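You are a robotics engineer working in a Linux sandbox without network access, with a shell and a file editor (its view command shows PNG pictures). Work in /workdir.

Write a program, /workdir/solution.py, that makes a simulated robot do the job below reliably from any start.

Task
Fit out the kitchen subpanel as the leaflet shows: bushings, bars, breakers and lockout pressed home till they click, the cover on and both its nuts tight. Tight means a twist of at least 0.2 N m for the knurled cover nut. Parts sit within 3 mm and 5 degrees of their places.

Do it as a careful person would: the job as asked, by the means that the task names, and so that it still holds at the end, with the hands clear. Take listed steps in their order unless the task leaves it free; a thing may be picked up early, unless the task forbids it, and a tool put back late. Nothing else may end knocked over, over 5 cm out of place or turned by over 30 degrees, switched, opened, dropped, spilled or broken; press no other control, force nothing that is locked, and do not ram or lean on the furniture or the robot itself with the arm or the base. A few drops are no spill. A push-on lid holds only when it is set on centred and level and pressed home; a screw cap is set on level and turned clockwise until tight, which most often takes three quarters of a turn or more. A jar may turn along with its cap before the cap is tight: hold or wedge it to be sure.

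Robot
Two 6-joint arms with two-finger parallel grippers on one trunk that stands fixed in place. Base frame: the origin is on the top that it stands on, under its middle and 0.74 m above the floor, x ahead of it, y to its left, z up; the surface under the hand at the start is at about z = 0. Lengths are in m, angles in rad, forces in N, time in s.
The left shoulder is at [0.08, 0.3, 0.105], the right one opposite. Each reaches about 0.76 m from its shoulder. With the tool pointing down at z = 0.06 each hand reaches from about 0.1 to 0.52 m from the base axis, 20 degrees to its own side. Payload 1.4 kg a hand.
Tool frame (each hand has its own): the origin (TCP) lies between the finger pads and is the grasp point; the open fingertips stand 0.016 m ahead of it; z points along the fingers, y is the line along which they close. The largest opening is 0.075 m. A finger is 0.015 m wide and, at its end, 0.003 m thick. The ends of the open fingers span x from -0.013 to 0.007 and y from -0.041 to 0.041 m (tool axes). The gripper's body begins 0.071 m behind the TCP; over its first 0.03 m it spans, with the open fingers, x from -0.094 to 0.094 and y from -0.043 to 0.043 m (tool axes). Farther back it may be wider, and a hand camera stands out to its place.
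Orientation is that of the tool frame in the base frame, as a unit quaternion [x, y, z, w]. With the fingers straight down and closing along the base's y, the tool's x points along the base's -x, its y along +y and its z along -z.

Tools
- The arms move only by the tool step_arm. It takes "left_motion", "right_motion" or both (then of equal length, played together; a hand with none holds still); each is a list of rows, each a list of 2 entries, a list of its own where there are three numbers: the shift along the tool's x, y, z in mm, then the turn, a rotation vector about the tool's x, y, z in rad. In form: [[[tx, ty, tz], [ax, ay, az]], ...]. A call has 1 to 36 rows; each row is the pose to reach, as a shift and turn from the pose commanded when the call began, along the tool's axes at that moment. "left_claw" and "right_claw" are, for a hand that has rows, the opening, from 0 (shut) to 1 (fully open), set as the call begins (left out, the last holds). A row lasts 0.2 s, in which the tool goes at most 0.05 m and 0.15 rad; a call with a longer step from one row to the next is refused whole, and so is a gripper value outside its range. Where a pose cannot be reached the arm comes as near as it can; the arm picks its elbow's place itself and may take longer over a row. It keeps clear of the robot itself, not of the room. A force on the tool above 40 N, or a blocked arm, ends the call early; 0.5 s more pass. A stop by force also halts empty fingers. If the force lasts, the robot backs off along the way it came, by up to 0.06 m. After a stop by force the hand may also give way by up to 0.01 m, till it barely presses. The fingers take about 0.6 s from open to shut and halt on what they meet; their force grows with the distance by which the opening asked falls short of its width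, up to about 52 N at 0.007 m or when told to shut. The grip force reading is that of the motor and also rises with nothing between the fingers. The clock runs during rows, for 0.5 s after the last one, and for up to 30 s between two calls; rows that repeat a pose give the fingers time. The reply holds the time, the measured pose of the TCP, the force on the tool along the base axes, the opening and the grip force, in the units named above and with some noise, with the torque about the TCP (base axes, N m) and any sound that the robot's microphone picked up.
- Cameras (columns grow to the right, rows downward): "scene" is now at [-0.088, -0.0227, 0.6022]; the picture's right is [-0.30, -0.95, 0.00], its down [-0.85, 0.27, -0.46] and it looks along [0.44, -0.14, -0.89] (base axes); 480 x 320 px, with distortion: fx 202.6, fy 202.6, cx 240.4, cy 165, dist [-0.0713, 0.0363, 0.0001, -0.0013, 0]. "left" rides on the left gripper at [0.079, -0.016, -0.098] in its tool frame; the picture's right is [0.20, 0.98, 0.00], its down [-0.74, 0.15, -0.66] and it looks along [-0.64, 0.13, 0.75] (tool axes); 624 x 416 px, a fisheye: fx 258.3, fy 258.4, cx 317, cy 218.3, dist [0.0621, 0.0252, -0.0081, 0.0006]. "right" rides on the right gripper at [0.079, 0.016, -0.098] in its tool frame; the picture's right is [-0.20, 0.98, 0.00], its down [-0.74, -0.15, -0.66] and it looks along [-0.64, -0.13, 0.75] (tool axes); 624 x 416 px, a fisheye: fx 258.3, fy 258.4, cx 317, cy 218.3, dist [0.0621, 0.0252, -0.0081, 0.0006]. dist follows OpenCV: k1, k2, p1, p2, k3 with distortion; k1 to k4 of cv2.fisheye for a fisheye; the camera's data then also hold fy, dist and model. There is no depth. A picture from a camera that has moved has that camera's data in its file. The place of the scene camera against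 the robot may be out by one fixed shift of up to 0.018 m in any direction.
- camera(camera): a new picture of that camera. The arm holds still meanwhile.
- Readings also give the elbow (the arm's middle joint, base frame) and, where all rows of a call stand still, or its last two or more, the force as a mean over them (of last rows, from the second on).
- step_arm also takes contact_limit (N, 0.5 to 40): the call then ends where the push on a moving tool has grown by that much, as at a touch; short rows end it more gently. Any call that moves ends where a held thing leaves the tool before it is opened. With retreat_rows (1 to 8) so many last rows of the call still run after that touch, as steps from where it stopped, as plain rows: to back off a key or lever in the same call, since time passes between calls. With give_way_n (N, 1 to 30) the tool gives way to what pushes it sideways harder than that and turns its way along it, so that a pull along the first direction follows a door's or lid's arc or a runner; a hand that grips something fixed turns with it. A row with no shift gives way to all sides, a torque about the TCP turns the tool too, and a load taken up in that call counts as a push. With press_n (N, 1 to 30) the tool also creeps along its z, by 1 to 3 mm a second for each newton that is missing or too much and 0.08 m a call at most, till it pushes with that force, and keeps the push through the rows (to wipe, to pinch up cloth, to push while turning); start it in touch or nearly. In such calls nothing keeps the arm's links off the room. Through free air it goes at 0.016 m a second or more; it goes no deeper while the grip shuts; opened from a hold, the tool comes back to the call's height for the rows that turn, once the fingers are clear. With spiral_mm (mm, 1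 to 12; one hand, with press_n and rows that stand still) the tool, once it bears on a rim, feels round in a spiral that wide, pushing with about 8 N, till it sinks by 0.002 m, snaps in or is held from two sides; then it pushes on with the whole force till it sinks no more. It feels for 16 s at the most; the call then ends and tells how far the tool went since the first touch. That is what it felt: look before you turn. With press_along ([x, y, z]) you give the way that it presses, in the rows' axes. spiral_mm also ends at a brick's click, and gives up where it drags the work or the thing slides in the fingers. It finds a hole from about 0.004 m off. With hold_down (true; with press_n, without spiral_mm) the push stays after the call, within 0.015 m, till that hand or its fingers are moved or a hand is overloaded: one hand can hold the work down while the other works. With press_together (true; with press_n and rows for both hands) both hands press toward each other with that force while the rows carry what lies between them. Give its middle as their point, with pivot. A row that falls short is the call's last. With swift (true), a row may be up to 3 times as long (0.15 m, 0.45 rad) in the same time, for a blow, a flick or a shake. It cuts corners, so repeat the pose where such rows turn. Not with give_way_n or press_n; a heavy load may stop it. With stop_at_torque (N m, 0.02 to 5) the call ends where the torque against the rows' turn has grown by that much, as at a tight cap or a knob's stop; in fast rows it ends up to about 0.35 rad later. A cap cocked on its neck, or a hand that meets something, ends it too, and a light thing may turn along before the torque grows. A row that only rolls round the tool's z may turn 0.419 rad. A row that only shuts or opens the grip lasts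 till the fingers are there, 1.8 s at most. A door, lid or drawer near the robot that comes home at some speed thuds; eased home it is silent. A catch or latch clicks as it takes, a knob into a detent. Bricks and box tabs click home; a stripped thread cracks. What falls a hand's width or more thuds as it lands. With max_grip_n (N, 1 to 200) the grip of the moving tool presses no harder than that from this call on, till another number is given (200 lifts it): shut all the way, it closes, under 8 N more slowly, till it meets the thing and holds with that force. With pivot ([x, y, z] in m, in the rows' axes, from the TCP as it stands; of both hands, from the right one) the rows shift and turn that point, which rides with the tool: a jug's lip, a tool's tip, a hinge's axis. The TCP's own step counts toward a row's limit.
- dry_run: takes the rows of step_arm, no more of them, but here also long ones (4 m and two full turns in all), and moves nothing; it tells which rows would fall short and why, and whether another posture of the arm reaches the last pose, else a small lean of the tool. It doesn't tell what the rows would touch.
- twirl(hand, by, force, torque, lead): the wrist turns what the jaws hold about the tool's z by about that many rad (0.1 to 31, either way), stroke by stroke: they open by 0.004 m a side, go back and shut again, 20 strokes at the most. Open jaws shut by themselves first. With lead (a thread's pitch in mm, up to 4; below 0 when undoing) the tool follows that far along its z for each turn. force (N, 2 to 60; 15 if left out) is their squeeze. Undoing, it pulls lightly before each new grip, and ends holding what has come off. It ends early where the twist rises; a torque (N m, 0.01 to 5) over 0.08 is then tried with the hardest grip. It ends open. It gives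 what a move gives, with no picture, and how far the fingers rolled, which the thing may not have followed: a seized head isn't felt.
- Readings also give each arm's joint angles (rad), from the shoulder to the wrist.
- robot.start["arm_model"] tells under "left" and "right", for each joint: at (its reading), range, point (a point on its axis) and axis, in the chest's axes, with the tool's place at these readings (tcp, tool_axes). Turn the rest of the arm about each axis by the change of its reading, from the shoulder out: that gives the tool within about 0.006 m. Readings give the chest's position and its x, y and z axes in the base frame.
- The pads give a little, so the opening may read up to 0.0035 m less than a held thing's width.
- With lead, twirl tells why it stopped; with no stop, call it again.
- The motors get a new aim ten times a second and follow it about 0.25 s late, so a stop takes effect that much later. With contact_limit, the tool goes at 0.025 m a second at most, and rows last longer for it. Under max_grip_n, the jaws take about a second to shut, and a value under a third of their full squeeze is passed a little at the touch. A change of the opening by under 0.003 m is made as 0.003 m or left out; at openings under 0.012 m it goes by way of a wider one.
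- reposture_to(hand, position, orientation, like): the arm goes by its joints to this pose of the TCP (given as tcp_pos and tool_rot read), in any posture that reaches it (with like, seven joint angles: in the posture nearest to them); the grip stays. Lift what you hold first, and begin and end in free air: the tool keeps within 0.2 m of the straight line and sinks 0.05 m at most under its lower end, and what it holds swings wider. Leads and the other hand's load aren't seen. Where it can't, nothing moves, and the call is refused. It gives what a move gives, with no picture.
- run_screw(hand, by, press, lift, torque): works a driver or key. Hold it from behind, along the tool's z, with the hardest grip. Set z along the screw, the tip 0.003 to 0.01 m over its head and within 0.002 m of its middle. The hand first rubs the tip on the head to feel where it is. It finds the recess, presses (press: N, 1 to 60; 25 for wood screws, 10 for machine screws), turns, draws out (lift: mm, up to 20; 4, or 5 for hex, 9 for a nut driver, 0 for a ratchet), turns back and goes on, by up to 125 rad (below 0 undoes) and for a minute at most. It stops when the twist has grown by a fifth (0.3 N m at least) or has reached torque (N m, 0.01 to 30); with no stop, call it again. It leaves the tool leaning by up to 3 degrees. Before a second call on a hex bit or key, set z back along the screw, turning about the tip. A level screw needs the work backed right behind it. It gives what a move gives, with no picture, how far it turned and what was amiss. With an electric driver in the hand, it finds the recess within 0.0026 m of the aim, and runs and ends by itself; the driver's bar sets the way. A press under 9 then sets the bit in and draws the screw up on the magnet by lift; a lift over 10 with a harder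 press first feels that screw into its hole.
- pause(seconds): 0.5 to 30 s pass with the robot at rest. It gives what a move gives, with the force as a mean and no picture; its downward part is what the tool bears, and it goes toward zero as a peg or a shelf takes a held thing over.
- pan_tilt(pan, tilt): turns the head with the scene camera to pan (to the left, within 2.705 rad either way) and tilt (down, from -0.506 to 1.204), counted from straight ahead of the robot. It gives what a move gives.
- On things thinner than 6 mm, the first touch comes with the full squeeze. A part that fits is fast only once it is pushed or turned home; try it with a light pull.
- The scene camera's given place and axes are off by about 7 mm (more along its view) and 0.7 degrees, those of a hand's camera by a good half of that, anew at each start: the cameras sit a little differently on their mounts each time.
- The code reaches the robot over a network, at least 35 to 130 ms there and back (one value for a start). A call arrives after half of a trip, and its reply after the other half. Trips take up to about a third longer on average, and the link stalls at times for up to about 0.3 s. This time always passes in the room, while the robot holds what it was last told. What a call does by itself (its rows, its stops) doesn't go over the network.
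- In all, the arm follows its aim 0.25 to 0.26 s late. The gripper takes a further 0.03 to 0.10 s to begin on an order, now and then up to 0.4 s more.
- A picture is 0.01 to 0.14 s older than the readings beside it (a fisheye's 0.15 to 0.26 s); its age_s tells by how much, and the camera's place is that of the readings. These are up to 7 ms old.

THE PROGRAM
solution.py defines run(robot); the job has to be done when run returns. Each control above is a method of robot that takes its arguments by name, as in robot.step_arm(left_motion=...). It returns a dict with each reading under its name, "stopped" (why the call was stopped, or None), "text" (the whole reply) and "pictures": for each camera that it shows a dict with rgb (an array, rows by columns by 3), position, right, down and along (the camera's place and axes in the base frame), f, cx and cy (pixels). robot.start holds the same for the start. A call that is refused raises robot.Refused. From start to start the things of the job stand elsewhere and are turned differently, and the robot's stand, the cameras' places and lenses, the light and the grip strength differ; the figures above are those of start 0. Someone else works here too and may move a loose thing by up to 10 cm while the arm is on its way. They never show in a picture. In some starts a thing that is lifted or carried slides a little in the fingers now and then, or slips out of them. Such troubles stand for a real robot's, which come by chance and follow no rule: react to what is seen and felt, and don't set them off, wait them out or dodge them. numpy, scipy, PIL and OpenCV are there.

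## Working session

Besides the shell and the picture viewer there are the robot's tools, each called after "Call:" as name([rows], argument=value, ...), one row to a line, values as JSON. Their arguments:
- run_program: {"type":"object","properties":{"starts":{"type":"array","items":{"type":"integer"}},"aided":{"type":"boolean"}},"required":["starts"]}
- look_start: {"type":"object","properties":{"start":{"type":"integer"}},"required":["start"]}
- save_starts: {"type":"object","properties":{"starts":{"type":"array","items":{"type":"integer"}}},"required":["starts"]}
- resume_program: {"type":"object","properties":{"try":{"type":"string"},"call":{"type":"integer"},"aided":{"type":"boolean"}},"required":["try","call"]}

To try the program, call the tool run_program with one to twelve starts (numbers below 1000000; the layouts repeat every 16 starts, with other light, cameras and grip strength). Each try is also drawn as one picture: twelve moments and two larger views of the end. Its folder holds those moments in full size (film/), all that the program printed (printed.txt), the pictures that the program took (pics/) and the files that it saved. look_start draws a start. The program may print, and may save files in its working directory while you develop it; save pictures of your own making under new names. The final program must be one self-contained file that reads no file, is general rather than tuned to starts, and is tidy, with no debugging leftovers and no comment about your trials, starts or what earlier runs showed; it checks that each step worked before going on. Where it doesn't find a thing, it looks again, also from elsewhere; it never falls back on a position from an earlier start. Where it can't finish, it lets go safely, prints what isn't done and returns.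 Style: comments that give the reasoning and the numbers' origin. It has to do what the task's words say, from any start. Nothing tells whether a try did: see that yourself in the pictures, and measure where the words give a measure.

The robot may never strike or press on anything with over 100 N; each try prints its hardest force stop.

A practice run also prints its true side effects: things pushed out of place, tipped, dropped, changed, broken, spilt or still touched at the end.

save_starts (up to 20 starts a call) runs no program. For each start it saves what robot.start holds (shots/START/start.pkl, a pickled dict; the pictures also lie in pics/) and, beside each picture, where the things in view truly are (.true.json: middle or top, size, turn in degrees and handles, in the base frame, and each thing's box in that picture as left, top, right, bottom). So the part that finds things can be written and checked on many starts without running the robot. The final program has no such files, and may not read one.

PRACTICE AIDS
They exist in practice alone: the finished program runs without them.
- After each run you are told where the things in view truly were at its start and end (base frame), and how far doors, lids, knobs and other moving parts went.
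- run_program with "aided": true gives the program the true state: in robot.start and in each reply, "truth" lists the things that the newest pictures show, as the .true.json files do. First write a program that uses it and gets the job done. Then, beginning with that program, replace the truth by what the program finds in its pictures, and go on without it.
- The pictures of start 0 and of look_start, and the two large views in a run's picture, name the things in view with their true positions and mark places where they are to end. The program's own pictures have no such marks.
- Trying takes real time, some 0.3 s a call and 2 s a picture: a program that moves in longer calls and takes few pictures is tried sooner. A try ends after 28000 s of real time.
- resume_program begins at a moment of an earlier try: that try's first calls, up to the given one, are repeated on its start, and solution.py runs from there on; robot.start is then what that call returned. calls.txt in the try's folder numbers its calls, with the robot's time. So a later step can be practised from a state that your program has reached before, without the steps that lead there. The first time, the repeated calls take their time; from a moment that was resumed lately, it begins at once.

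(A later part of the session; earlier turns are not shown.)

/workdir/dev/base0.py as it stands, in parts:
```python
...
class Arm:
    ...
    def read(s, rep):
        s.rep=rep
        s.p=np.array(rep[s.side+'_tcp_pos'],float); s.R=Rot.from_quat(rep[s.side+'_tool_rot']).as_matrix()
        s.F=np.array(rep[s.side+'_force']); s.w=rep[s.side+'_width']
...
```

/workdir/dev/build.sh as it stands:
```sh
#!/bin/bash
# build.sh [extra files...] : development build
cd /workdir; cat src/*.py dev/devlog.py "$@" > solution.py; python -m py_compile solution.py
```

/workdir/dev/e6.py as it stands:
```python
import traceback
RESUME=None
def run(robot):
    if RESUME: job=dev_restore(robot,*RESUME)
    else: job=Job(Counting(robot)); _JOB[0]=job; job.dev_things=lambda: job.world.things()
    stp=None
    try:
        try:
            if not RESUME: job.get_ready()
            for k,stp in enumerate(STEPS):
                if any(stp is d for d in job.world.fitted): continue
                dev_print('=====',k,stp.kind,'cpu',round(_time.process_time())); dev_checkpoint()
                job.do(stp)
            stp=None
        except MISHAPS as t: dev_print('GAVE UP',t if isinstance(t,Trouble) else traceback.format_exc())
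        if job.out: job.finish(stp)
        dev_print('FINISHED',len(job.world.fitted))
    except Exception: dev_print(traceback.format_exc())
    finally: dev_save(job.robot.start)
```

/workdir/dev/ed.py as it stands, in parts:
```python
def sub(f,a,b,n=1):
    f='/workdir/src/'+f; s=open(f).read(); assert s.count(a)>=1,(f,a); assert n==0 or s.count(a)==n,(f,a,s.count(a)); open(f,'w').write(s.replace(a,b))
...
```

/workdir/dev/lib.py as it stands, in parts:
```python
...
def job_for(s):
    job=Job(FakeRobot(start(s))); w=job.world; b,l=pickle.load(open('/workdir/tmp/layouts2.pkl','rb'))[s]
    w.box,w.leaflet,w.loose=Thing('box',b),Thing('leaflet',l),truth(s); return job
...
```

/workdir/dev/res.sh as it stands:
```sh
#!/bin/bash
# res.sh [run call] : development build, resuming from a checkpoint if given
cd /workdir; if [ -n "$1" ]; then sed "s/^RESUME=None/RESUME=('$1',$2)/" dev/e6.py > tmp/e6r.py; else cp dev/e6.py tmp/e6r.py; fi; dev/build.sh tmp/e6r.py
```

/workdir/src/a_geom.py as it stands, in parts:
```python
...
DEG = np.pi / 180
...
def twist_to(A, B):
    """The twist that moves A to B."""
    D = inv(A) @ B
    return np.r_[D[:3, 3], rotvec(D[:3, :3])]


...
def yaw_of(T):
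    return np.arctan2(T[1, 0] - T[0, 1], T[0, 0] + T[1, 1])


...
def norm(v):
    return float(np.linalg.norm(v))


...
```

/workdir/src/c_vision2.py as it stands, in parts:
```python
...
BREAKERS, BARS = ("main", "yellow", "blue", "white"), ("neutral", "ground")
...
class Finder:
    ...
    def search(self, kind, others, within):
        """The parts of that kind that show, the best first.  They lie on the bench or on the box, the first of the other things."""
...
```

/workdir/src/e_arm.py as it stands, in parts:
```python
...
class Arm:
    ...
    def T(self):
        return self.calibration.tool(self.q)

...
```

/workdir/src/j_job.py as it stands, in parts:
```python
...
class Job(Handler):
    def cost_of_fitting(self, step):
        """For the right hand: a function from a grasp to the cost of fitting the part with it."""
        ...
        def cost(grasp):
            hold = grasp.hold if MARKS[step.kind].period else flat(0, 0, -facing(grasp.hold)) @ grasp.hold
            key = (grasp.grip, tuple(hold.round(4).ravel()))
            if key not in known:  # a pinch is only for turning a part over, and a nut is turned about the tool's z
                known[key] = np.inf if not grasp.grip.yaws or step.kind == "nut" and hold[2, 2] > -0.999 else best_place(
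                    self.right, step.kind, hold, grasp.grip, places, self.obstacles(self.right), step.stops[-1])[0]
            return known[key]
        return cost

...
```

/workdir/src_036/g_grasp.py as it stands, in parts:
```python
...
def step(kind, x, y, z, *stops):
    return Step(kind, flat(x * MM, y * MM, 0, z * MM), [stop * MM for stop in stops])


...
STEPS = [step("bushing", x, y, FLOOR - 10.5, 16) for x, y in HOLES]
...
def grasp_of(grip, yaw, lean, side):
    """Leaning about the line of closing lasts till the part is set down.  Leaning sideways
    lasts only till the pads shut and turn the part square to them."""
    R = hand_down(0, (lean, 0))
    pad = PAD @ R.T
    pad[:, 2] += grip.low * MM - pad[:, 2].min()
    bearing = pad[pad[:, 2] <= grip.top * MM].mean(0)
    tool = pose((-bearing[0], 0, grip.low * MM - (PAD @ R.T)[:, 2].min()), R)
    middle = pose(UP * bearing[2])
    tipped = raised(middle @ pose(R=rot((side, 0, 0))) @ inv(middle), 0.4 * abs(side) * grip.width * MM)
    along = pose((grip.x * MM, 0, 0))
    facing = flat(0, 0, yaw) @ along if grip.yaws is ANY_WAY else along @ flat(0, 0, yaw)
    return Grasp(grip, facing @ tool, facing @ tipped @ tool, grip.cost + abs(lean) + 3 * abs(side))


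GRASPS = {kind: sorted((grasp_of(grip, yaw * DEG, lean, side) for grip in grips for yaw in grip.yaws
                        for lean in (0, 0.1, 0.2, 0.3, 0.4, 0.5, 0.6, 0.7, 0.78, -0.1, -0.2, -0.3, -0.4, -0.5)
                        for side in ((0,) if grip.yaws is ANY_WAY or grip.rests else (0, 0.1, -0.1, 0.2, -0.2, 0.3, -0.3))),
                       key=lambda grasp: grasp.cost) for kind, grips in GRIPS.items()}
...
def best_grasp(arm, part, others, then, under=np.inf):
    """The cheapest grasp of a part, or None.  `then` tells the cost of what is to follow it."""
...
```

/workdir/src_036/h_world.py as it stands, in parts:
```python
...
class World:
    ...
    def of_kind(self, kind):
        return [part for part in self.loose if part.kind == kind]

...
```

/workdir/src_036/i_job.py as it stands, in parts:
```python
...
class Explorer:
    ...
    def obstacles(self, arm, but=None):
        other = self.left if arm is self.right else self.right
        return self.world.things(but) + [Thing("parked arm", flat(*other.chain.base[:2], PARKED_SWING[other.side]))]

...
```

```bash
cd /workdir && grep -n "neutral\|bench\|at grasp\|gripped" runs/040_start241/dev.txt | cut -c1-170 | head -16;  grep -n "neutral\|bench\|at grasp\|gripped" runs/039_start241/dev.txt | cut -c1-170 | head -9; cat dev/mv.py
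```

```text
11:[43s p8 m10] survey left [-0.93  1.52 -1.44 -0.04 -0.01  0.03] missing ['yellow', 'blue', 'bushing', 'lockout', 'ground', 'white', 'main', 'neutral', 'nut']
13:[48s p9 m11]     new neutral [ 0.548  0.001 -0.008] 0 up [-0.  0.  1.] -8.2
35:[76s p15 m18] ===== 4 neutral
36:[82s p16 m19]   pick right neutral 88 [ 5.8  2.6  6.6 -0.   0.   0.2] z -5.5 cost 1.51 lean 0.3 0.3 play 8.0 0
37:[85s p17 m20]   pick right neutral 21 [ 1.8 -0.2 -0.3 -0.  -0.   0.2] z -5.7 cost 1.51 lean 0.3 0.3 play 8.0 0
39:[94s p17 m26]   bench 2.0 [-7.1 -3.4 -1.1]
40:[99s p17 m33]   at grasp [1.8 1.7 1.9] [3.9 3.2 0. ]
41:[101s p17 m34]   gripped 0.0 10.4 [5.7 2.3 8.5] [-0.6 -0.4  3. ]
42:[105s p17 m36] TROUBLE the fingers missed the neutral
50:[189s p26 m53]   pick left neutral 73 [ -1.3   3.6 -10.  -12.9 -84.   12.5] z -5.4 cost 1.3 lean 0.3 0.0 play 8.0 0
51:[192s p27 m54]   pick left neutral 87 [-2.8  1.2 -4.  -0.4  0.2 -0.6] z -8.4 cost 2.76 lean 1.57 0.0 play 6.0 0
52:[196s p28 m55]   pick left neutral 25 [-0.9  1.4 -0.9 -0.2  0.1 -0.1] z -9.5 cost 2.76 lean 1.57 0.0 play 6.0 0
53:[204s p28 m61]   at grasp [-0.3  0.6  1.1] [-9.7  3.4 -0.7]
54:[206s p28 m62]   gripped 21.1 21.6 [1.2 0.4 2.1] [-5.7  1.1  0.3]
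60:[249s p37 m77]   pick right neutral 79 [ 11.6 -10.9   5.8  -0.    0.    0.5] z 2.9 cost 0.32 lean 0.0 0.0 play 8.0 0
61:[253s p38 m78]   pick right neutral 73 [ 0.2 -1.7  0.2 -0.   0.  -0.2] z 3.1 cost 0.33 lean 0.0 0.0 play 8.0 0
11:[42s p8 m10] survey left [-0.93  1.53 -1.44 -0.04 -0.01  0.03] missing ['yellow', 'blue', 'bushing', 'lockout', 'ground', 'white', 'main', 'neutral', 'nut']
13:[48s p9 m11]     new neutral [ 0.548  0.001 -0.008] 0 up [-0.  0.  1.] -7.9
35:[76s p15 m18] ===== 4 neutral
36:[82s p16 m19]   pick right neutral 86 [ 3.1  0.8  7.3 -0.   0.   1. ] z -3.0 cost 1.51 lean 0.3 0.3 play 8.0 0
37:[85s p17 m20]   pick right neutral 21 [ 2.   2.3 -1.1 -0.  -0.  -0.5] z -4.1 cost 1.51 lean 0.3 0.3 play 8.0 0
39:[93s p17 m26]   bench 2.1 [-8.8 -4.6 -0.8]
40:[98s p17 m31]   at grasp [1.4 0.8 3.6] [-4.1 -2.9 -1.2]
41:[99s p17 m32]   gripped 0.0 10.4 [4.4 1.8 7.1] [-0.9 -1.1  1.2]
42:[103s p17 m34] TROUBLE the fingers missed the neutral
from lib import *
mov=pickle.load(open(f'/workdir/runs/{sys.argv[1]}/mov.pkl','rb'))
for i in range(int(sys.argv[2]),int(sys.argv[3])):
    m=mov[i]; s=m['side']; r=m['rep']
    print(i+1,m['tag'],s,f"{r['time']:.0f}",(m['T'][:3,3]*1000).round(1),'q',m['q'].round(2),'lag',((m['aim'][:3,3]-r[s+'_tcp_pos'])*1000).round(1),'F',r[s+'_force'],'w',round(r[s+'_width']*1000,1),{k.replace(s+'_',''):(round(v,2) if isinstance(v,float) else v) for k,v in m['args'].items() if k!='press_along'},(r['stopped'] or '')[30:70])
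```

```bash
cd /workdir/dev && cat > t121.py <<'E'
from lib import *
import lib
def desc(g): return g and f"{g.cost:.2f}(l{np.arccos(-g.hold[2,2]):.1f} s{norm(twist_to(g.hold,g.reach)[3:]):.1f})"
full={k:list(v) for k,v in GRASPS.items()}
for s in range(16):
    job=job_for(s); w=job.world
    for stp in STEPS[4:6]:
        for p in w.of_kind(stp.kind):
            out=[]
            for lim in (0.35,0.25,0.15):
                GRASPS[stp.kind]=[g for g in full[stp.kind] if norm(twist_to(g.hold,g.reach)[3:])<lim]
                then=job.cost_of_fitting(stp)
                gs=[(n,best_grasp(arm,p,job.obstacles(arm,p),a)) for n,arm,a in (('R',job.right,then),('Rf',job.right,ferrying),('L',job.left,ferrying))]
                gs=[x for x in gs if x[1]]
                b=min(gs,key=lambda x:x[1].cost) if gs else None
                out.append(b and b[0]+' '+desc(b[1]))
            if len(set(out))>1: print(s,stp.kind,p.T[:2,3].round(3),round(yaw_of(p.T)/DEG),out)
E
python t121.py
```

```text
1 neutral [0.551 0.   ] -1 ['R 1.42(l0.5 s0.2)', 'R 1.42(l0.5 s0.2)', 'L 1.70(l0.4 s0.1)']
2 ground [0.554 0.035] -31 ['R 1.71(l0.5 s0.3)', 'R 1.83(l0.6 s0.1)', 'R 1.83(l0.6 s0.1)']
4 neutral [ 0.568 -0.056] -2 ['R 1.32(l0.4 s0.2)', 'R 1.32(l0.4 s0.2)', 'R 1.33(l0.6 s0.1)']
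5 neutral [0.537 0.033] 11 ['R 1.29(l0.0 s0.3)', 'L 1.49(l0.6 s0.0)', 'L 1.49(l0.6 s0.0)']
```

```bash
cd /workdir; cat > /tmp/lean.py <<'E'
import re,glob,sys,collections
S=collections.defaultdict(lambda:[0,[]])
for d in sorted(glob.glob('/workdir/runs/0[234]*')):
    if int(d.split('/')[-1][:3]) not in (28,31,36,37,40): continue
    try: L=open(d+'/dev.txt').read().split('\n')
    except: continue
    last=None
    for i,l in enumerate(L):
        m=re.search(r'pick (\w+) (\w+) (\d+) .* cost ([\d.]+) lean ([\d.]+) ([\d.]+)',l)
        if m: last=m
        if last and 'gripped' in l:
            nxt=next((x for x in L[i:] if 'TROUBLE' in x or 'DONE' in x or ' down [' in x),'')
            ferry=any('set down at' in x for x in L[i:i+5])
            k=last.group(2); k='bar' if k in('neutral','ground') else 'brk' if k in('yellow','blue','white') else k
            key=(k,'ferry' if ferry else 'fit',min(0.6,round(float(last.group(5))/0.2-0.01)*0.2))
            S[key][0]+=1
            if 'TROUBLE' in nxt: S[key][1].append(d.split('_start')[0][-2:]+'/'+d.split('_start')[1]+' '+nxt.split('TROUBLE')[1][-16:])
            last=None
for k in sorted(S): print(k,S[k][0],S[k][1])
E
python /tmp/lean.py
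```

```text
('bar', 'ferry', 0.0) 41 []
('bar', 'ferry', 0.2) 11 []
('bar', 'ferry', 0.6) 5 []
('bar', 'fit', 0.0) 67 ["36/237 utral isn't home", '36/237 pped where it is', '36/241 pped where it is', '36/241 pped where it is', "37/237 nd doesn't go in", "37/241 nd doesn't go in"]
('bar', 'fit', 0.2) 15 ["28/218 utral isn't home", "31/225 al doesn't go in", '40/241 ssed the neutral']
('bar', 'fit', 0.4) 7 ['31/232  has slipped out', "36/241 al doesn't go in"]
('bar', 'fit', 0.6) 14 ['28/216 n in the fingers', "31/232 utral isn't home", '36/237  has slipped out']
('brk', 'ferry', 0.0) 1 []
('brk', 'ferry', 0.2) 2 []
('brk', 'ferry', 0.6) 3 []
('brk', 'fit', 0.0) 160 ['28/213  has slipped out', '28/217  has slipped out', '28/217  has slipped out', '31/229  has slipped out', '31/231  has slipped out']
('brk', 'fit', 0.2) 37 ['28/209  has slipped out', '31/232  has slipped out']
('brk', 'fit', 0.4) 3 []
('brk', 'fit', 0.6) 7 ['28/213 missed the white', '31/229 missed the white']
('bushing', 'fit', 0.0) 133 []
('bushing', 'fit', 0.2) 4 []
('bushing', 'fit', 0.4) 3 []
('cover', 'fit', 0.0) 3 ['28/214 the measured one']
('cover', 'fit', 0.2) 17 []
('cover', 'fit', 0.4) 14 ['36/234  has slipped out']
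('lockout', 'fit', 0.0) 26 []
('lockout', 'fit', 0.2) 3 []
('lockout', 'fit', 0.4) 3 []
('main', 'fit', 0.0) 33 []
('nut', 'ferry', 0.0) 7 []
('nut', 'ferry', 0.2) 2 []
('nut', 'ferry', 0.4) 15 []
('nut', 'ferry', 0.6) 35 ['36/1046  has slipped out']
('nut', 'fit', 0.0) 69 ['28/214  has slipped out', '31/230  has slipped out', '31/231  has slipped out', '31/232  has slipped out']
('nut', 'fit', 0.2) 1 ['31/227 s missed the nut']
```

```bash
cd /workdir; for r in 028_start213 031_start229; do grep -n -B7 -A8 "missed the white" runs/$r/dev.txt | cut -c1-170; echo; done
```

```text
252-[547s p67 m270]   DONE blue in place 1
253-[547s p67 m270] ===== 9 white cpu 62
254-[547s p67 m270]   ckpt 337 
255-[551s p68 m271]   pick right white 35 [0.1 2.8 1.6 0.  0.  0.5] z 0.9 cost 0.95 lean 0.6 0.0 play 3.5 -9
256-[563s p68 m283]   note right stopped in row 1 (right hand): the force on the tool changed by as much as was asked; the commanded pose now lies on the row's line, as f
257-[563s p68 m283]   at grasp [ 3.4 -1.4 10.6] [-5.6  6.4 -2.3]
258-[565s p68 m284]   gripped 0.0 11.4 [ 3.2 -1.5 12. ] [-0.2 -0.8  4.2]
259:[569s p68 m286] TROUBLE the fingers missed the white
260-[569s p68 m286]   ckpt 354 trouble
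261-[578s p71 m289]   pick right white 34 [-2.4 -1.1  1.2  0.   0.  -0.4] z 1.4 cost 1.29 lean 0.3 0.0 play 3.5 -9
262-[589s p71 m298]   note right stopped in row 2 (right hand): the force on the tool changed by as much as was asked; the commanded pose now lies on the row's line, as f
263-[589s p71 m298]   at grasp [1.  1.4 1. ] [-2.2  3.3 -1.5]
264-[591s p71 m299]   gripped 11.4 11.4 [0.7 0.9 0.8] [-4.1  3.7  0.3]
265-[591s p72 m299]     hold 0.83 76 [ 0.7  0.   1.   0.3 -0.4 -0.2]
266-[593s p72 m300]   set down at [ 0.16 -0.08  0.  ] up [0. 0. 1.] 0.49 [ 1.49  1.48 -1.79  0.12 -0.25  1.13]
267-[617s p73 m302]     held 750 0.91 [ 0.1 -0.1  0. ] 0.92 [-0.   0.1  0.1] 11.4

278-[640s p75 m323]   DONE blue in place 1
279-[640s p75 m323] ===== 9 white cpu 98
280-[640s p75 m323]   ckpt 398 
281-[645s p76 m324]   pick right white 36 [-1.9  7.3  2.9  0.   0.   0.9] z 0.9 cost 0.95 lean 0.6 0.0 play 3.5 -9
282-[658s p76 m337]   note right stopped in row 2 (right hand): the force on the tool changed by as much as was asked; the commanded pose now lies on the row's line, as f
283-[658s p76 m337]   at grasp [ 4.1 -2.1 12.2] [-4.9  4.8 -1.6]
284-[660s p76 m338]   gripped 0.0 11.4 [ 3.1 -4.1 11.7] [-3.5  3.5 -0.9]
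285:[664s p76 m340] TROUBLE the fingers missed the white
286-[664s p76 m340]   ckpt 416 trouble
287-[675s p79 m343]   pick right white 33 [-1.3 -1.3  0.5 -0.   0.  -0.1] z 1.5 cost 1.29 lean 0.3 0.0 play 3.5 -9
288-[686s p79 m353]   note right stopped in row 3 (right hand): the force on the tool changed by as much as was asked; the commanded pose now lies on the row's line, as f
289-[686s p79 m353]   at grasp [1.6 1.6 0.8] [ 0.4 -0.4  0.3]
290-[688s p79 m354]   gripped 11.5 11.4 [1.6 0.9 1. ] [-3.5  4.   0.6]
291-[688s p80 m354]     hold 0.83 75 [-0.   0.1  0.7  0.4 -0.4  0.2]
292-[690s p80 m355]   set down at [ 0.2  -0.46  0.  ] up [0. 0. 1.] 0.49 [-1.21  1.48 -1.79  0.07  0.27 -0.83]
293-[708s p81 m356]     held 703 0.91 [ 0.  -0.   0.1] 0.92 [ 0.1 -0.1  0. ] 11.5
```

```bash
cd /workdir; for r in 031_start232 036_start237; do grep -n -B9 "\(neutral\|ground\) has slipped" runs/$r/dev.txt | cut -c1-170 | head -24; echo; done; grep -B8 "n in the fingers" runs/028_start216/dev.txt | cut -c1-150
```

```text
199-[632s p74 m205]   down [ 3.4 -1.3  3.6  0.2 -0.6  0.3] [-1.   1.2 -1. ]
200-[638s p76 m208]   pick right neutral 72 [ 0.8 -0.6 -0.6 -0.   0.  -0.8] z 3.0 cost 0.78 lean 0.5 0.0 play 8.0 0
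201-[640s p77 m209]   pick right neutral 21 [-0.5  0.9 -1.5 -0.   0.   0.5] z 1.5 cost 0.78 lean 0.5 0.0 play 8.0 0
202-[649s p77 m215]   note right stopped in row 2 (right hand): the force on the tool changed by as much as was asked; the commanded pose now lies on the row's line, as f
203-[649s p77 m215]   bench 0.4 [ 0.9 -0.1  1.7]
204-[652s p77 m218]   at grasp [ 0.2 -0.2  0.5] [-2.1  3.8 -0.8]
205-[654s p77 m219]   gripped 9.2 10.4 [0.3 0.4 0.7] [ 1.3 -2.6  0.3]
206-[654s p78 m219]     hold 0.72 55 [ 0.  -0.3  0.2  0.1 -0.  -0.1]
207-[656s p78 m220]   note right stopped in row 5 (right hand): the held thing left the tool; the commanded pose is now the measured one ['stopped in row 5 (right hand): 
208:[656s p78 m220] TROUBLE the neutral has slipped out

164-[502s p59 m147]     see ground -0.13 0.96 43 0.15 [-2.  -4.   0.9  0.2 -0.1  0.1]
165-[502s p59 m147]   pick left neutral 80 [-0.9  7.8  4.3 -0.  -0.  -0.8] z -0.2 cost 1.59 lean 0.7 0.0 play 8.0 0
166-[508s p60 m148]   pick left neutral 21 [  0.8 -10.4  -6.6  -0.   -0.   -0.1] z -6.7 cost 1.59 lean 0.7 0.0 play 8.0 0
167-[522s p60 m157]   note left stopped in row 2 (left hand): the force on the tool changed by as much as was asked; the commanded pose now lies on the row's line, as far
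168-[522s p60 m157]   bench 1.4 [-6.8  1.  -0.5]
169-[526s p60 m162]   at grasp [-0.7 -0.4  0.3] [-5.5 -0.4 -0.1]
170-[528s p60 m163]   gripped 8.7 10.4 [-0.1 -0.4 -0.6] [1.3 0.7 1.8]
171-[528s p61 m163]     hold 0.75 94 [-2.   0.1  0.6 -0.1  0.1  0.3]
172-[531s p61 m164]   note left stopped in row 7 (left hand): the held thing left the tool; the commanded pose is now the measured one ['stopped in row 7 (left hand): the
173:[531s p61 m164] TROUBLE the neutral has slipped out

[352s p45 m148]     box 0.77 492 [ 0.1 -0.2 -1.9 -0.1  0.3 -0.1]
[352s p45 m148]   align ground 14 [-4.   0.   2.4 -1.3 -0.3 -0.7]
[356s p46 m152]     held 660 0.37 [-0.1  0.1  0.3] 0.38 [-0.1  0.1  0.3] 8.6
[356s p46 m152]     box 0.75 404 [-0.2  0.9 -1.1 -0.2  0.3  0.1]
[356s p46 m152]   align ground 14 [-0.5 -1.1 -1.2 -0.  -0.  -0.2]
[360s p46 m156]   ckpt 202 aligned
[364s p46 m159]   note right stopped in row 2 (right hand): the force on the tool changed by as much as was asked; the commanded pose now lies on the 
[364s p47 m159]     held 663 0.16 [0.  0.5 0.3] 0.16 [-0.3  1.   0.3] 8.6
[364s p47 m159] TROUBLE the ground isn't seen in the fingers
[364s p47 m159]   ckpt 206 trouble
[367s p49 m161]     held 660 0.40 [-0.1  0.2  0.3] 0.40 [-0.   0.   0.3] 8.6
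[367s p49 m161]     box 0.77 441 [ 0.3 -0.3 -1.3 -0.2  0.3 -0. ]
[367s p49 m161]   align ground 14 [-1.3 -1.3  0.9 -0.3  0.2  0.4]
[371s p49 m165]   ckpt 214 aligned
[375s p49 m168]   note right stopped in row 2 (right hand): the force on the tool changed by as much as was asked; the commanded pose now lies on the 
[375s p50 m168]     held 657 0.15 [ 0.  -0.6  0.3] 0.19 [-0.1 -1.4  8.8] 9.1
[375s p50 m168] TROUBLE the ground isn't seen in the fingers
```

```bash
cd /workdir/dev && cat > /tmp/p1.py <<'E'
from ed import *
sub('g_grasp.py','grip.cost + abs(lean) + 3 * abs(side))','grip.cost + abs(lean) + 4 * abs(side))',1)
sub('j_job.py','''            return known[key]
''','''            # A bar's tipping is watched while it is pressed, and that hardly shows beside fingers that lean far.
            return known[key] + 3 * max(0, math.acos(min(1, -hold[2, 2])) - 0.35) * (step.kind in BARS)
''',1)
E
PYTHONPATH=. python /tmp/p1.py; cat > t121.py <<'E'
from lib import *
def desc(g): return g and f"{g.cost:.2f}(l{np.arccos(-g.hold[2,2]):.1f} s{norm(twist_to(g.hold,g.reach)[3:]):.1f})"
for s in range(16):
    job=job_for(s); w=job.world; out=[]
    for stp in STEPS[4:6]:
        for p in w.of_kind(stp.kind):
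            then=job.cost_of_fitting(stp)
            gs=[(n,best_grasp(arm,p,job.obstacles(arm,p),a)) for n,arm,a in (('R',job.right,then),('Rf',job.right,ferrying),('L',job.left,ferrying))]
            gs=[x for x in gs if x[1]]
            b=min(gs,key=lambda x:x[1].cost) if gs else None
            out.append((stp.kind,p.T[:2,3].round(2),b and b[0]+' '+desc(b[1])))
    print(s,*out)
E
python t121.py; cat t9.py | head -40
```

```text
0 ('neutral', array([0.46, 0.07]), 'R 0.88(l0.1 s0.1)') ('ground', array([0.57, 0.14]), 'L 1.56(l0.2 s0.1)')
1 ('neutral', array([0.55, 0.  ]), 'L 1.80(l0.4 s0.1)') ('ground', array([0.52, 0.12]), 'L 1.08(l0.2 s0.0)')
2 ('neutral', array([0.5 , 0.04]), 'L 1.12(l0.1 s0.0)') ('ground', array([0.55, 0.04]), 'Rf 2.05(l0.6 s0.1)')
3 ('neutral', array([ 0.46, -0.03]), 'R 0.73(l0.1 s0.1)') ('ground', array([0.46, 0.2 ]), 'L 0.92(l0.0 s0.0)')
4 ('neutral', array([ 0.57, -0.06]), 'R 1.67(l0.4 s0.2)') ('ground', array([0.55, 0.12]), 'L 1.52(l0.0 s0.1)')
5 ('neutral', array([0.54, 0.03]), 'L 1.49(l0.6 s0.0)') ('ground', array([0.55, 0.13]), 'L 1.19(l0.2 s0.0)')
6 ('neutral', array([ 0.54, -0.1 ]), 'R 0.96(l0.2 s0.1)') ('ground', array([0.42, 0.11]), 'R 0.74(l0.3 s0.0)')
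7 ('neutral', array([0.46, 0.03]), 'R 0.56(l0.3 s0.0)') ('ground', array([0.54, 0.12]), 'L 1.18(l0.3 s0.0)')
8 ('neutral', array([0.51, 0.04]), 'L 1.20(l0.2 s0.0)') ('ground', array([0.56, 0.03]), 'Rf 1.57(l0.7 s0.0)')
9 ('neutral', array([ 0.48, -0.04]), 'R 0.46(l0.0 s0.0)') ('ground', array([0.54, 0.15]), 'L 1.34(l0.0 s0.1)')
10 ('neutral', array([0.44, 0.1 ]), 'L 0.87(l0.0 s0.0)') ('ground', array([0.46, 0.2 ]), 'L 0.92(l0.0 s0.0)')
11 ('neutral', array([0.42, 0.05]), 'R 0.56(l0.3 s0.0)') ('ground', array([0.5 , 0.09]), 'L 1.12(l0.0 s0.0)')
12 ('neutral', array([0.43, 0.11]), 'R 0.74(l0.3 s0.0)') ('ground', array([0.45, 0.22]), 'L 0.87(l0.0 s0.0)')
13 ('neutral', array([0.55, 0.02]), 'L 1.46(l0.6 s0.0)') ('ground', array([0.52, 0.13]), 'L 0.98(l0.0 s0.0)')
14 ('neutral', array([0.49, 0.05]), 'L 1.00(l0.0 s0.0)') ('ground', array([0.54, 0.16]), 'L 1.07(l0.0 s0.0)')
15 ('neutral', array([0.52, 0.01]), 'R 1.22(l0.5 s0.0)') ('ground', array([0.48, 0.07]), 'L 1.00(l0.0 s0.0)')
exec(open('/workdir/dev/lib.py').read())
for s in [int(a) for a in sys.argv[1:]] or range(16):
    job=job_for(s); w=job.world; out=[]; t0=time.time()
    for stp in STEPS[:-1]:
        then=job.cost_of_fitting(stp)
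        ways = [(job.right, then), (job.right, ferrying), (job.left, ferrying)]
        parts=w.of_kind(stp.kind)
        if not parts: out.append('?'+stp.kind); w.add_to_box(stp); continue
        plans = [(grasp.cost, part, k, grasp) for part in parts for k,(arm, after) in enumerate(ways) if (grasp := best_grasp(arm, part, job.obstacles(arm, part), after))]
        if plans:
            c,part,k,g=min(plans,key=lambda p:p[0])
            out.append(f"{stp.kind[:3]}{['',':R',':L'][k]}{GRIPS[stp.kind].index(g.grip) or ''}:{np.arccos(-g.hold[2,2]):.1f}/{norm(twist_to(g.hold,g.reach)[3:]):.1f}".replace(':0.0/0.0','').replace('0.','.'))
        else:
            part=parts[0]; t1=time.time(); r=[(a.side,job.plan_rake(a,part)) for a in job.arms]
            out.append(f"[{stp.kind} {part.T[:2,3]} r={min(norm((part.T[:3,3]-a.chain.base)) for a in job.arms):.3f} rake {[(s_,p[2],round(np.arccos(-p[0][2,2]),1),p[3][:2]) for s_,p in r if p]} {time.time()-t1:.0f}s]")
        w.loose.remove(part); w.add_to_box(stp)
    print(s,' '.join(out),round(time.time()-t0),flush=True)
```

```bash
cd /workdir && dev/res.sh 036_start239 658 && tail -5 solution.py && grep -n "def dev_restore" -A25 dev/devlog.py | head -50
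```

```text
        except MISHAPS as t: dev_print('GAVE UP',t if isinstance(t,Trouble) else traceback.format_exc())
        if job.out: job.finish(stp)
        dev_print('FINISHED',len(job.world.fitted))
    except Exception: dev_print(traceback.format_exc())
    finally: dev_save(job.robot.start)
39:def dev_restore(robot,run,call):
40-    d=f'/workdir/runs/{run}/'; s=_pk.load(open(d+f'ckpt_{call}.pkl','rb'))
41-    job=Job(Counting(robot,_pk.load(open(d+'start.pkl','rb')),call)); _JOB[0]=job; job.dev_things=lambda: job.world.things()
42-    for a in job.arms:
43-        e=s['arms'][a.side]; c=a.calibration; c.values,c.sightings,c.fingers=e['values'],e['sightings'],e['fingers']
44-        a.take({**e['reply'],'text':''}); a.aim,a.bias,a.as_gripped,a.aim_guessed=e['aim'],e['bias'],e['as_gripped'],e['guessed']
45-        a.held=e['held'] and Thing(*e['held']); a.grasp=e['grasp'] and Grasp(Grip(*e['grasp'][0]),*e['grasp'][1:])
46-    w=job.world; w.box=Thing('box',s['box']); w.leaflet=Thing('leaflet',s['leaflet'])
47-    for k in s['fitted']: w.add_to_box(STEPS[k])
48-    for k,T,f,*u in s['loose']:
49-        t=Thing(k,T); t.facing=f; t.unsure=any(u); w.loose.append(t)
50-    job.last_seen=s.get('last_seen',job.last_seen)
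51-    w.upset=s.get('upset',False)
52-    job.out=job.right if s['out']=='right' else job.left
53-    return job
54-def dev_truth(word):
55-    t=_JOB[0].robot.truth
56-    t=t.get('things',t) if isinstance(t,dict) else t or []
57-    return [{k:v for k,v in e.items() if k not in('box','name','size')} for e in t if word in e.get('name','')]
58-def dev_trouble(t):
59-    import traceback
60-    dev_print('TROUBLE',t if isinstance(t,Trouble) else ' | '.join(l.strip() for l in traceback.format_exc().split('\n')[-8:] if '^^' not in l))
```

Call:
resume_program(try="036_start239", call=658)

```text
start 239: the program ran to its end; ended at 1462 s after 140 calls; force stops 0; side effects: none; picture: runs/041_start239/film.png
truly, at the start (base frame, m): subpanel cover middle [0.318, 0.161, 0.015], turned -78.0 degrees; cable bushing middle [0.143, -0.36, 0.011], turned -103.0 degrees; cable bushing middle [0.153, -0.461, 0.011], turned -69.0 degrees; cable bushing middle [0.233, -0.448, 0.011], turned -88.0 degrees; cable bushing middle [0.223, -0.611, 0.011], turned -104.0 degrees; white neutral bar middle [0.525, 0.014, 0.011], turned -116.0 degrees; green ground bar middle [0.475, 0.071, 0.011], turned -92.0 degrees; wide main breaker middle [0.428, -0.409, 0.034], turned -70.0 degrees; yellow topped breaker middle [0.334, -0.532, 0.034], turned -82.0 degrees; blue topped breaker middle [0.311, -0.395, 0.034], turned -99.0 degrees; white topped breaker middle [0.502, -0.579, 0.034], turned -94.0 degrees; yellow topped breaker middle [0.452, -0.532, 0.034], turned -89.0 degrees; yellow topped breaker middle [0.338, -0.636, 0.034], turned -72.0 degrees; blue topped breaker middle [0.323, -0.478, 0.034], turned -91.0 degrees; knurled cover nut middle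 [0.443, -0.093, 0.007], turned -86.0 degrees; knurled cover nut middle [0.602, 0.071, 0.007], turned -116.0 degrees
truly, at the end (base frame, m): subpanel cover middle [0.329, -0.2, 0.077], turned -90.0 degrees; wide main breaker middle [0.375, -0.116, 0.054], turned -90.0 degrees; yellow topped breaker middle [0.375, -0.158, 0.054], turned -90.0 degrees; blue topped breaker middle [0.375, -0.186, 0.054], turned -90.0 degrees; white topped breaker middle [0.375, -0.214, 0.054], turned -90.0 degrees; yellow topped breaker middle [0.375, -0.27, 0.054], turned -90.0 degrees; yellow topped breaker middle [0.375, -0.242, 0.054], turned -90.0 degrees; blue topped breaker middle [0.375, -0.298, 0.054], turned -90.0 degrees; knurled cover nut middle [0.3, -0.319, 0.072], turned 147.0 degrees; knurled cover nut middle [0.3, -0.081, 0.072], turned -73.0 degrees; handle lockout middle [0.365, -0.116, 0.086], turned 90.0 degrees
```

```bash
cd /workdir && grep "rake\|TROUBLE\|FINISHED\|DONE" runs/041_start239/dev.txt | cut -c1-140; dev/res.sh; cp -r src src_042
```

```text
[1150s p1 m1]   rake left [ 0.446 -0.093  0.   ] [-0.56  0.77 -1.21  1.32 -0.87  0.96] [0.001 0.04  0.018] 0.075 [ 0.    0.09 -0.  ] 0.99358
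[1197s p3 m11]   rake on [-1.4 -3.3  4.3] [ 0.3  0.4 -1.1]
[1202s p4 m12]   raked [-3.1 80.3  1.4] [ 1.6 -4.   7.6]
[1410s p12 m99]   DONE nut in place 1
[1455s p17 m122]   DONE lockout in place 1
[1462s p17 m123] FINISHED 17
```

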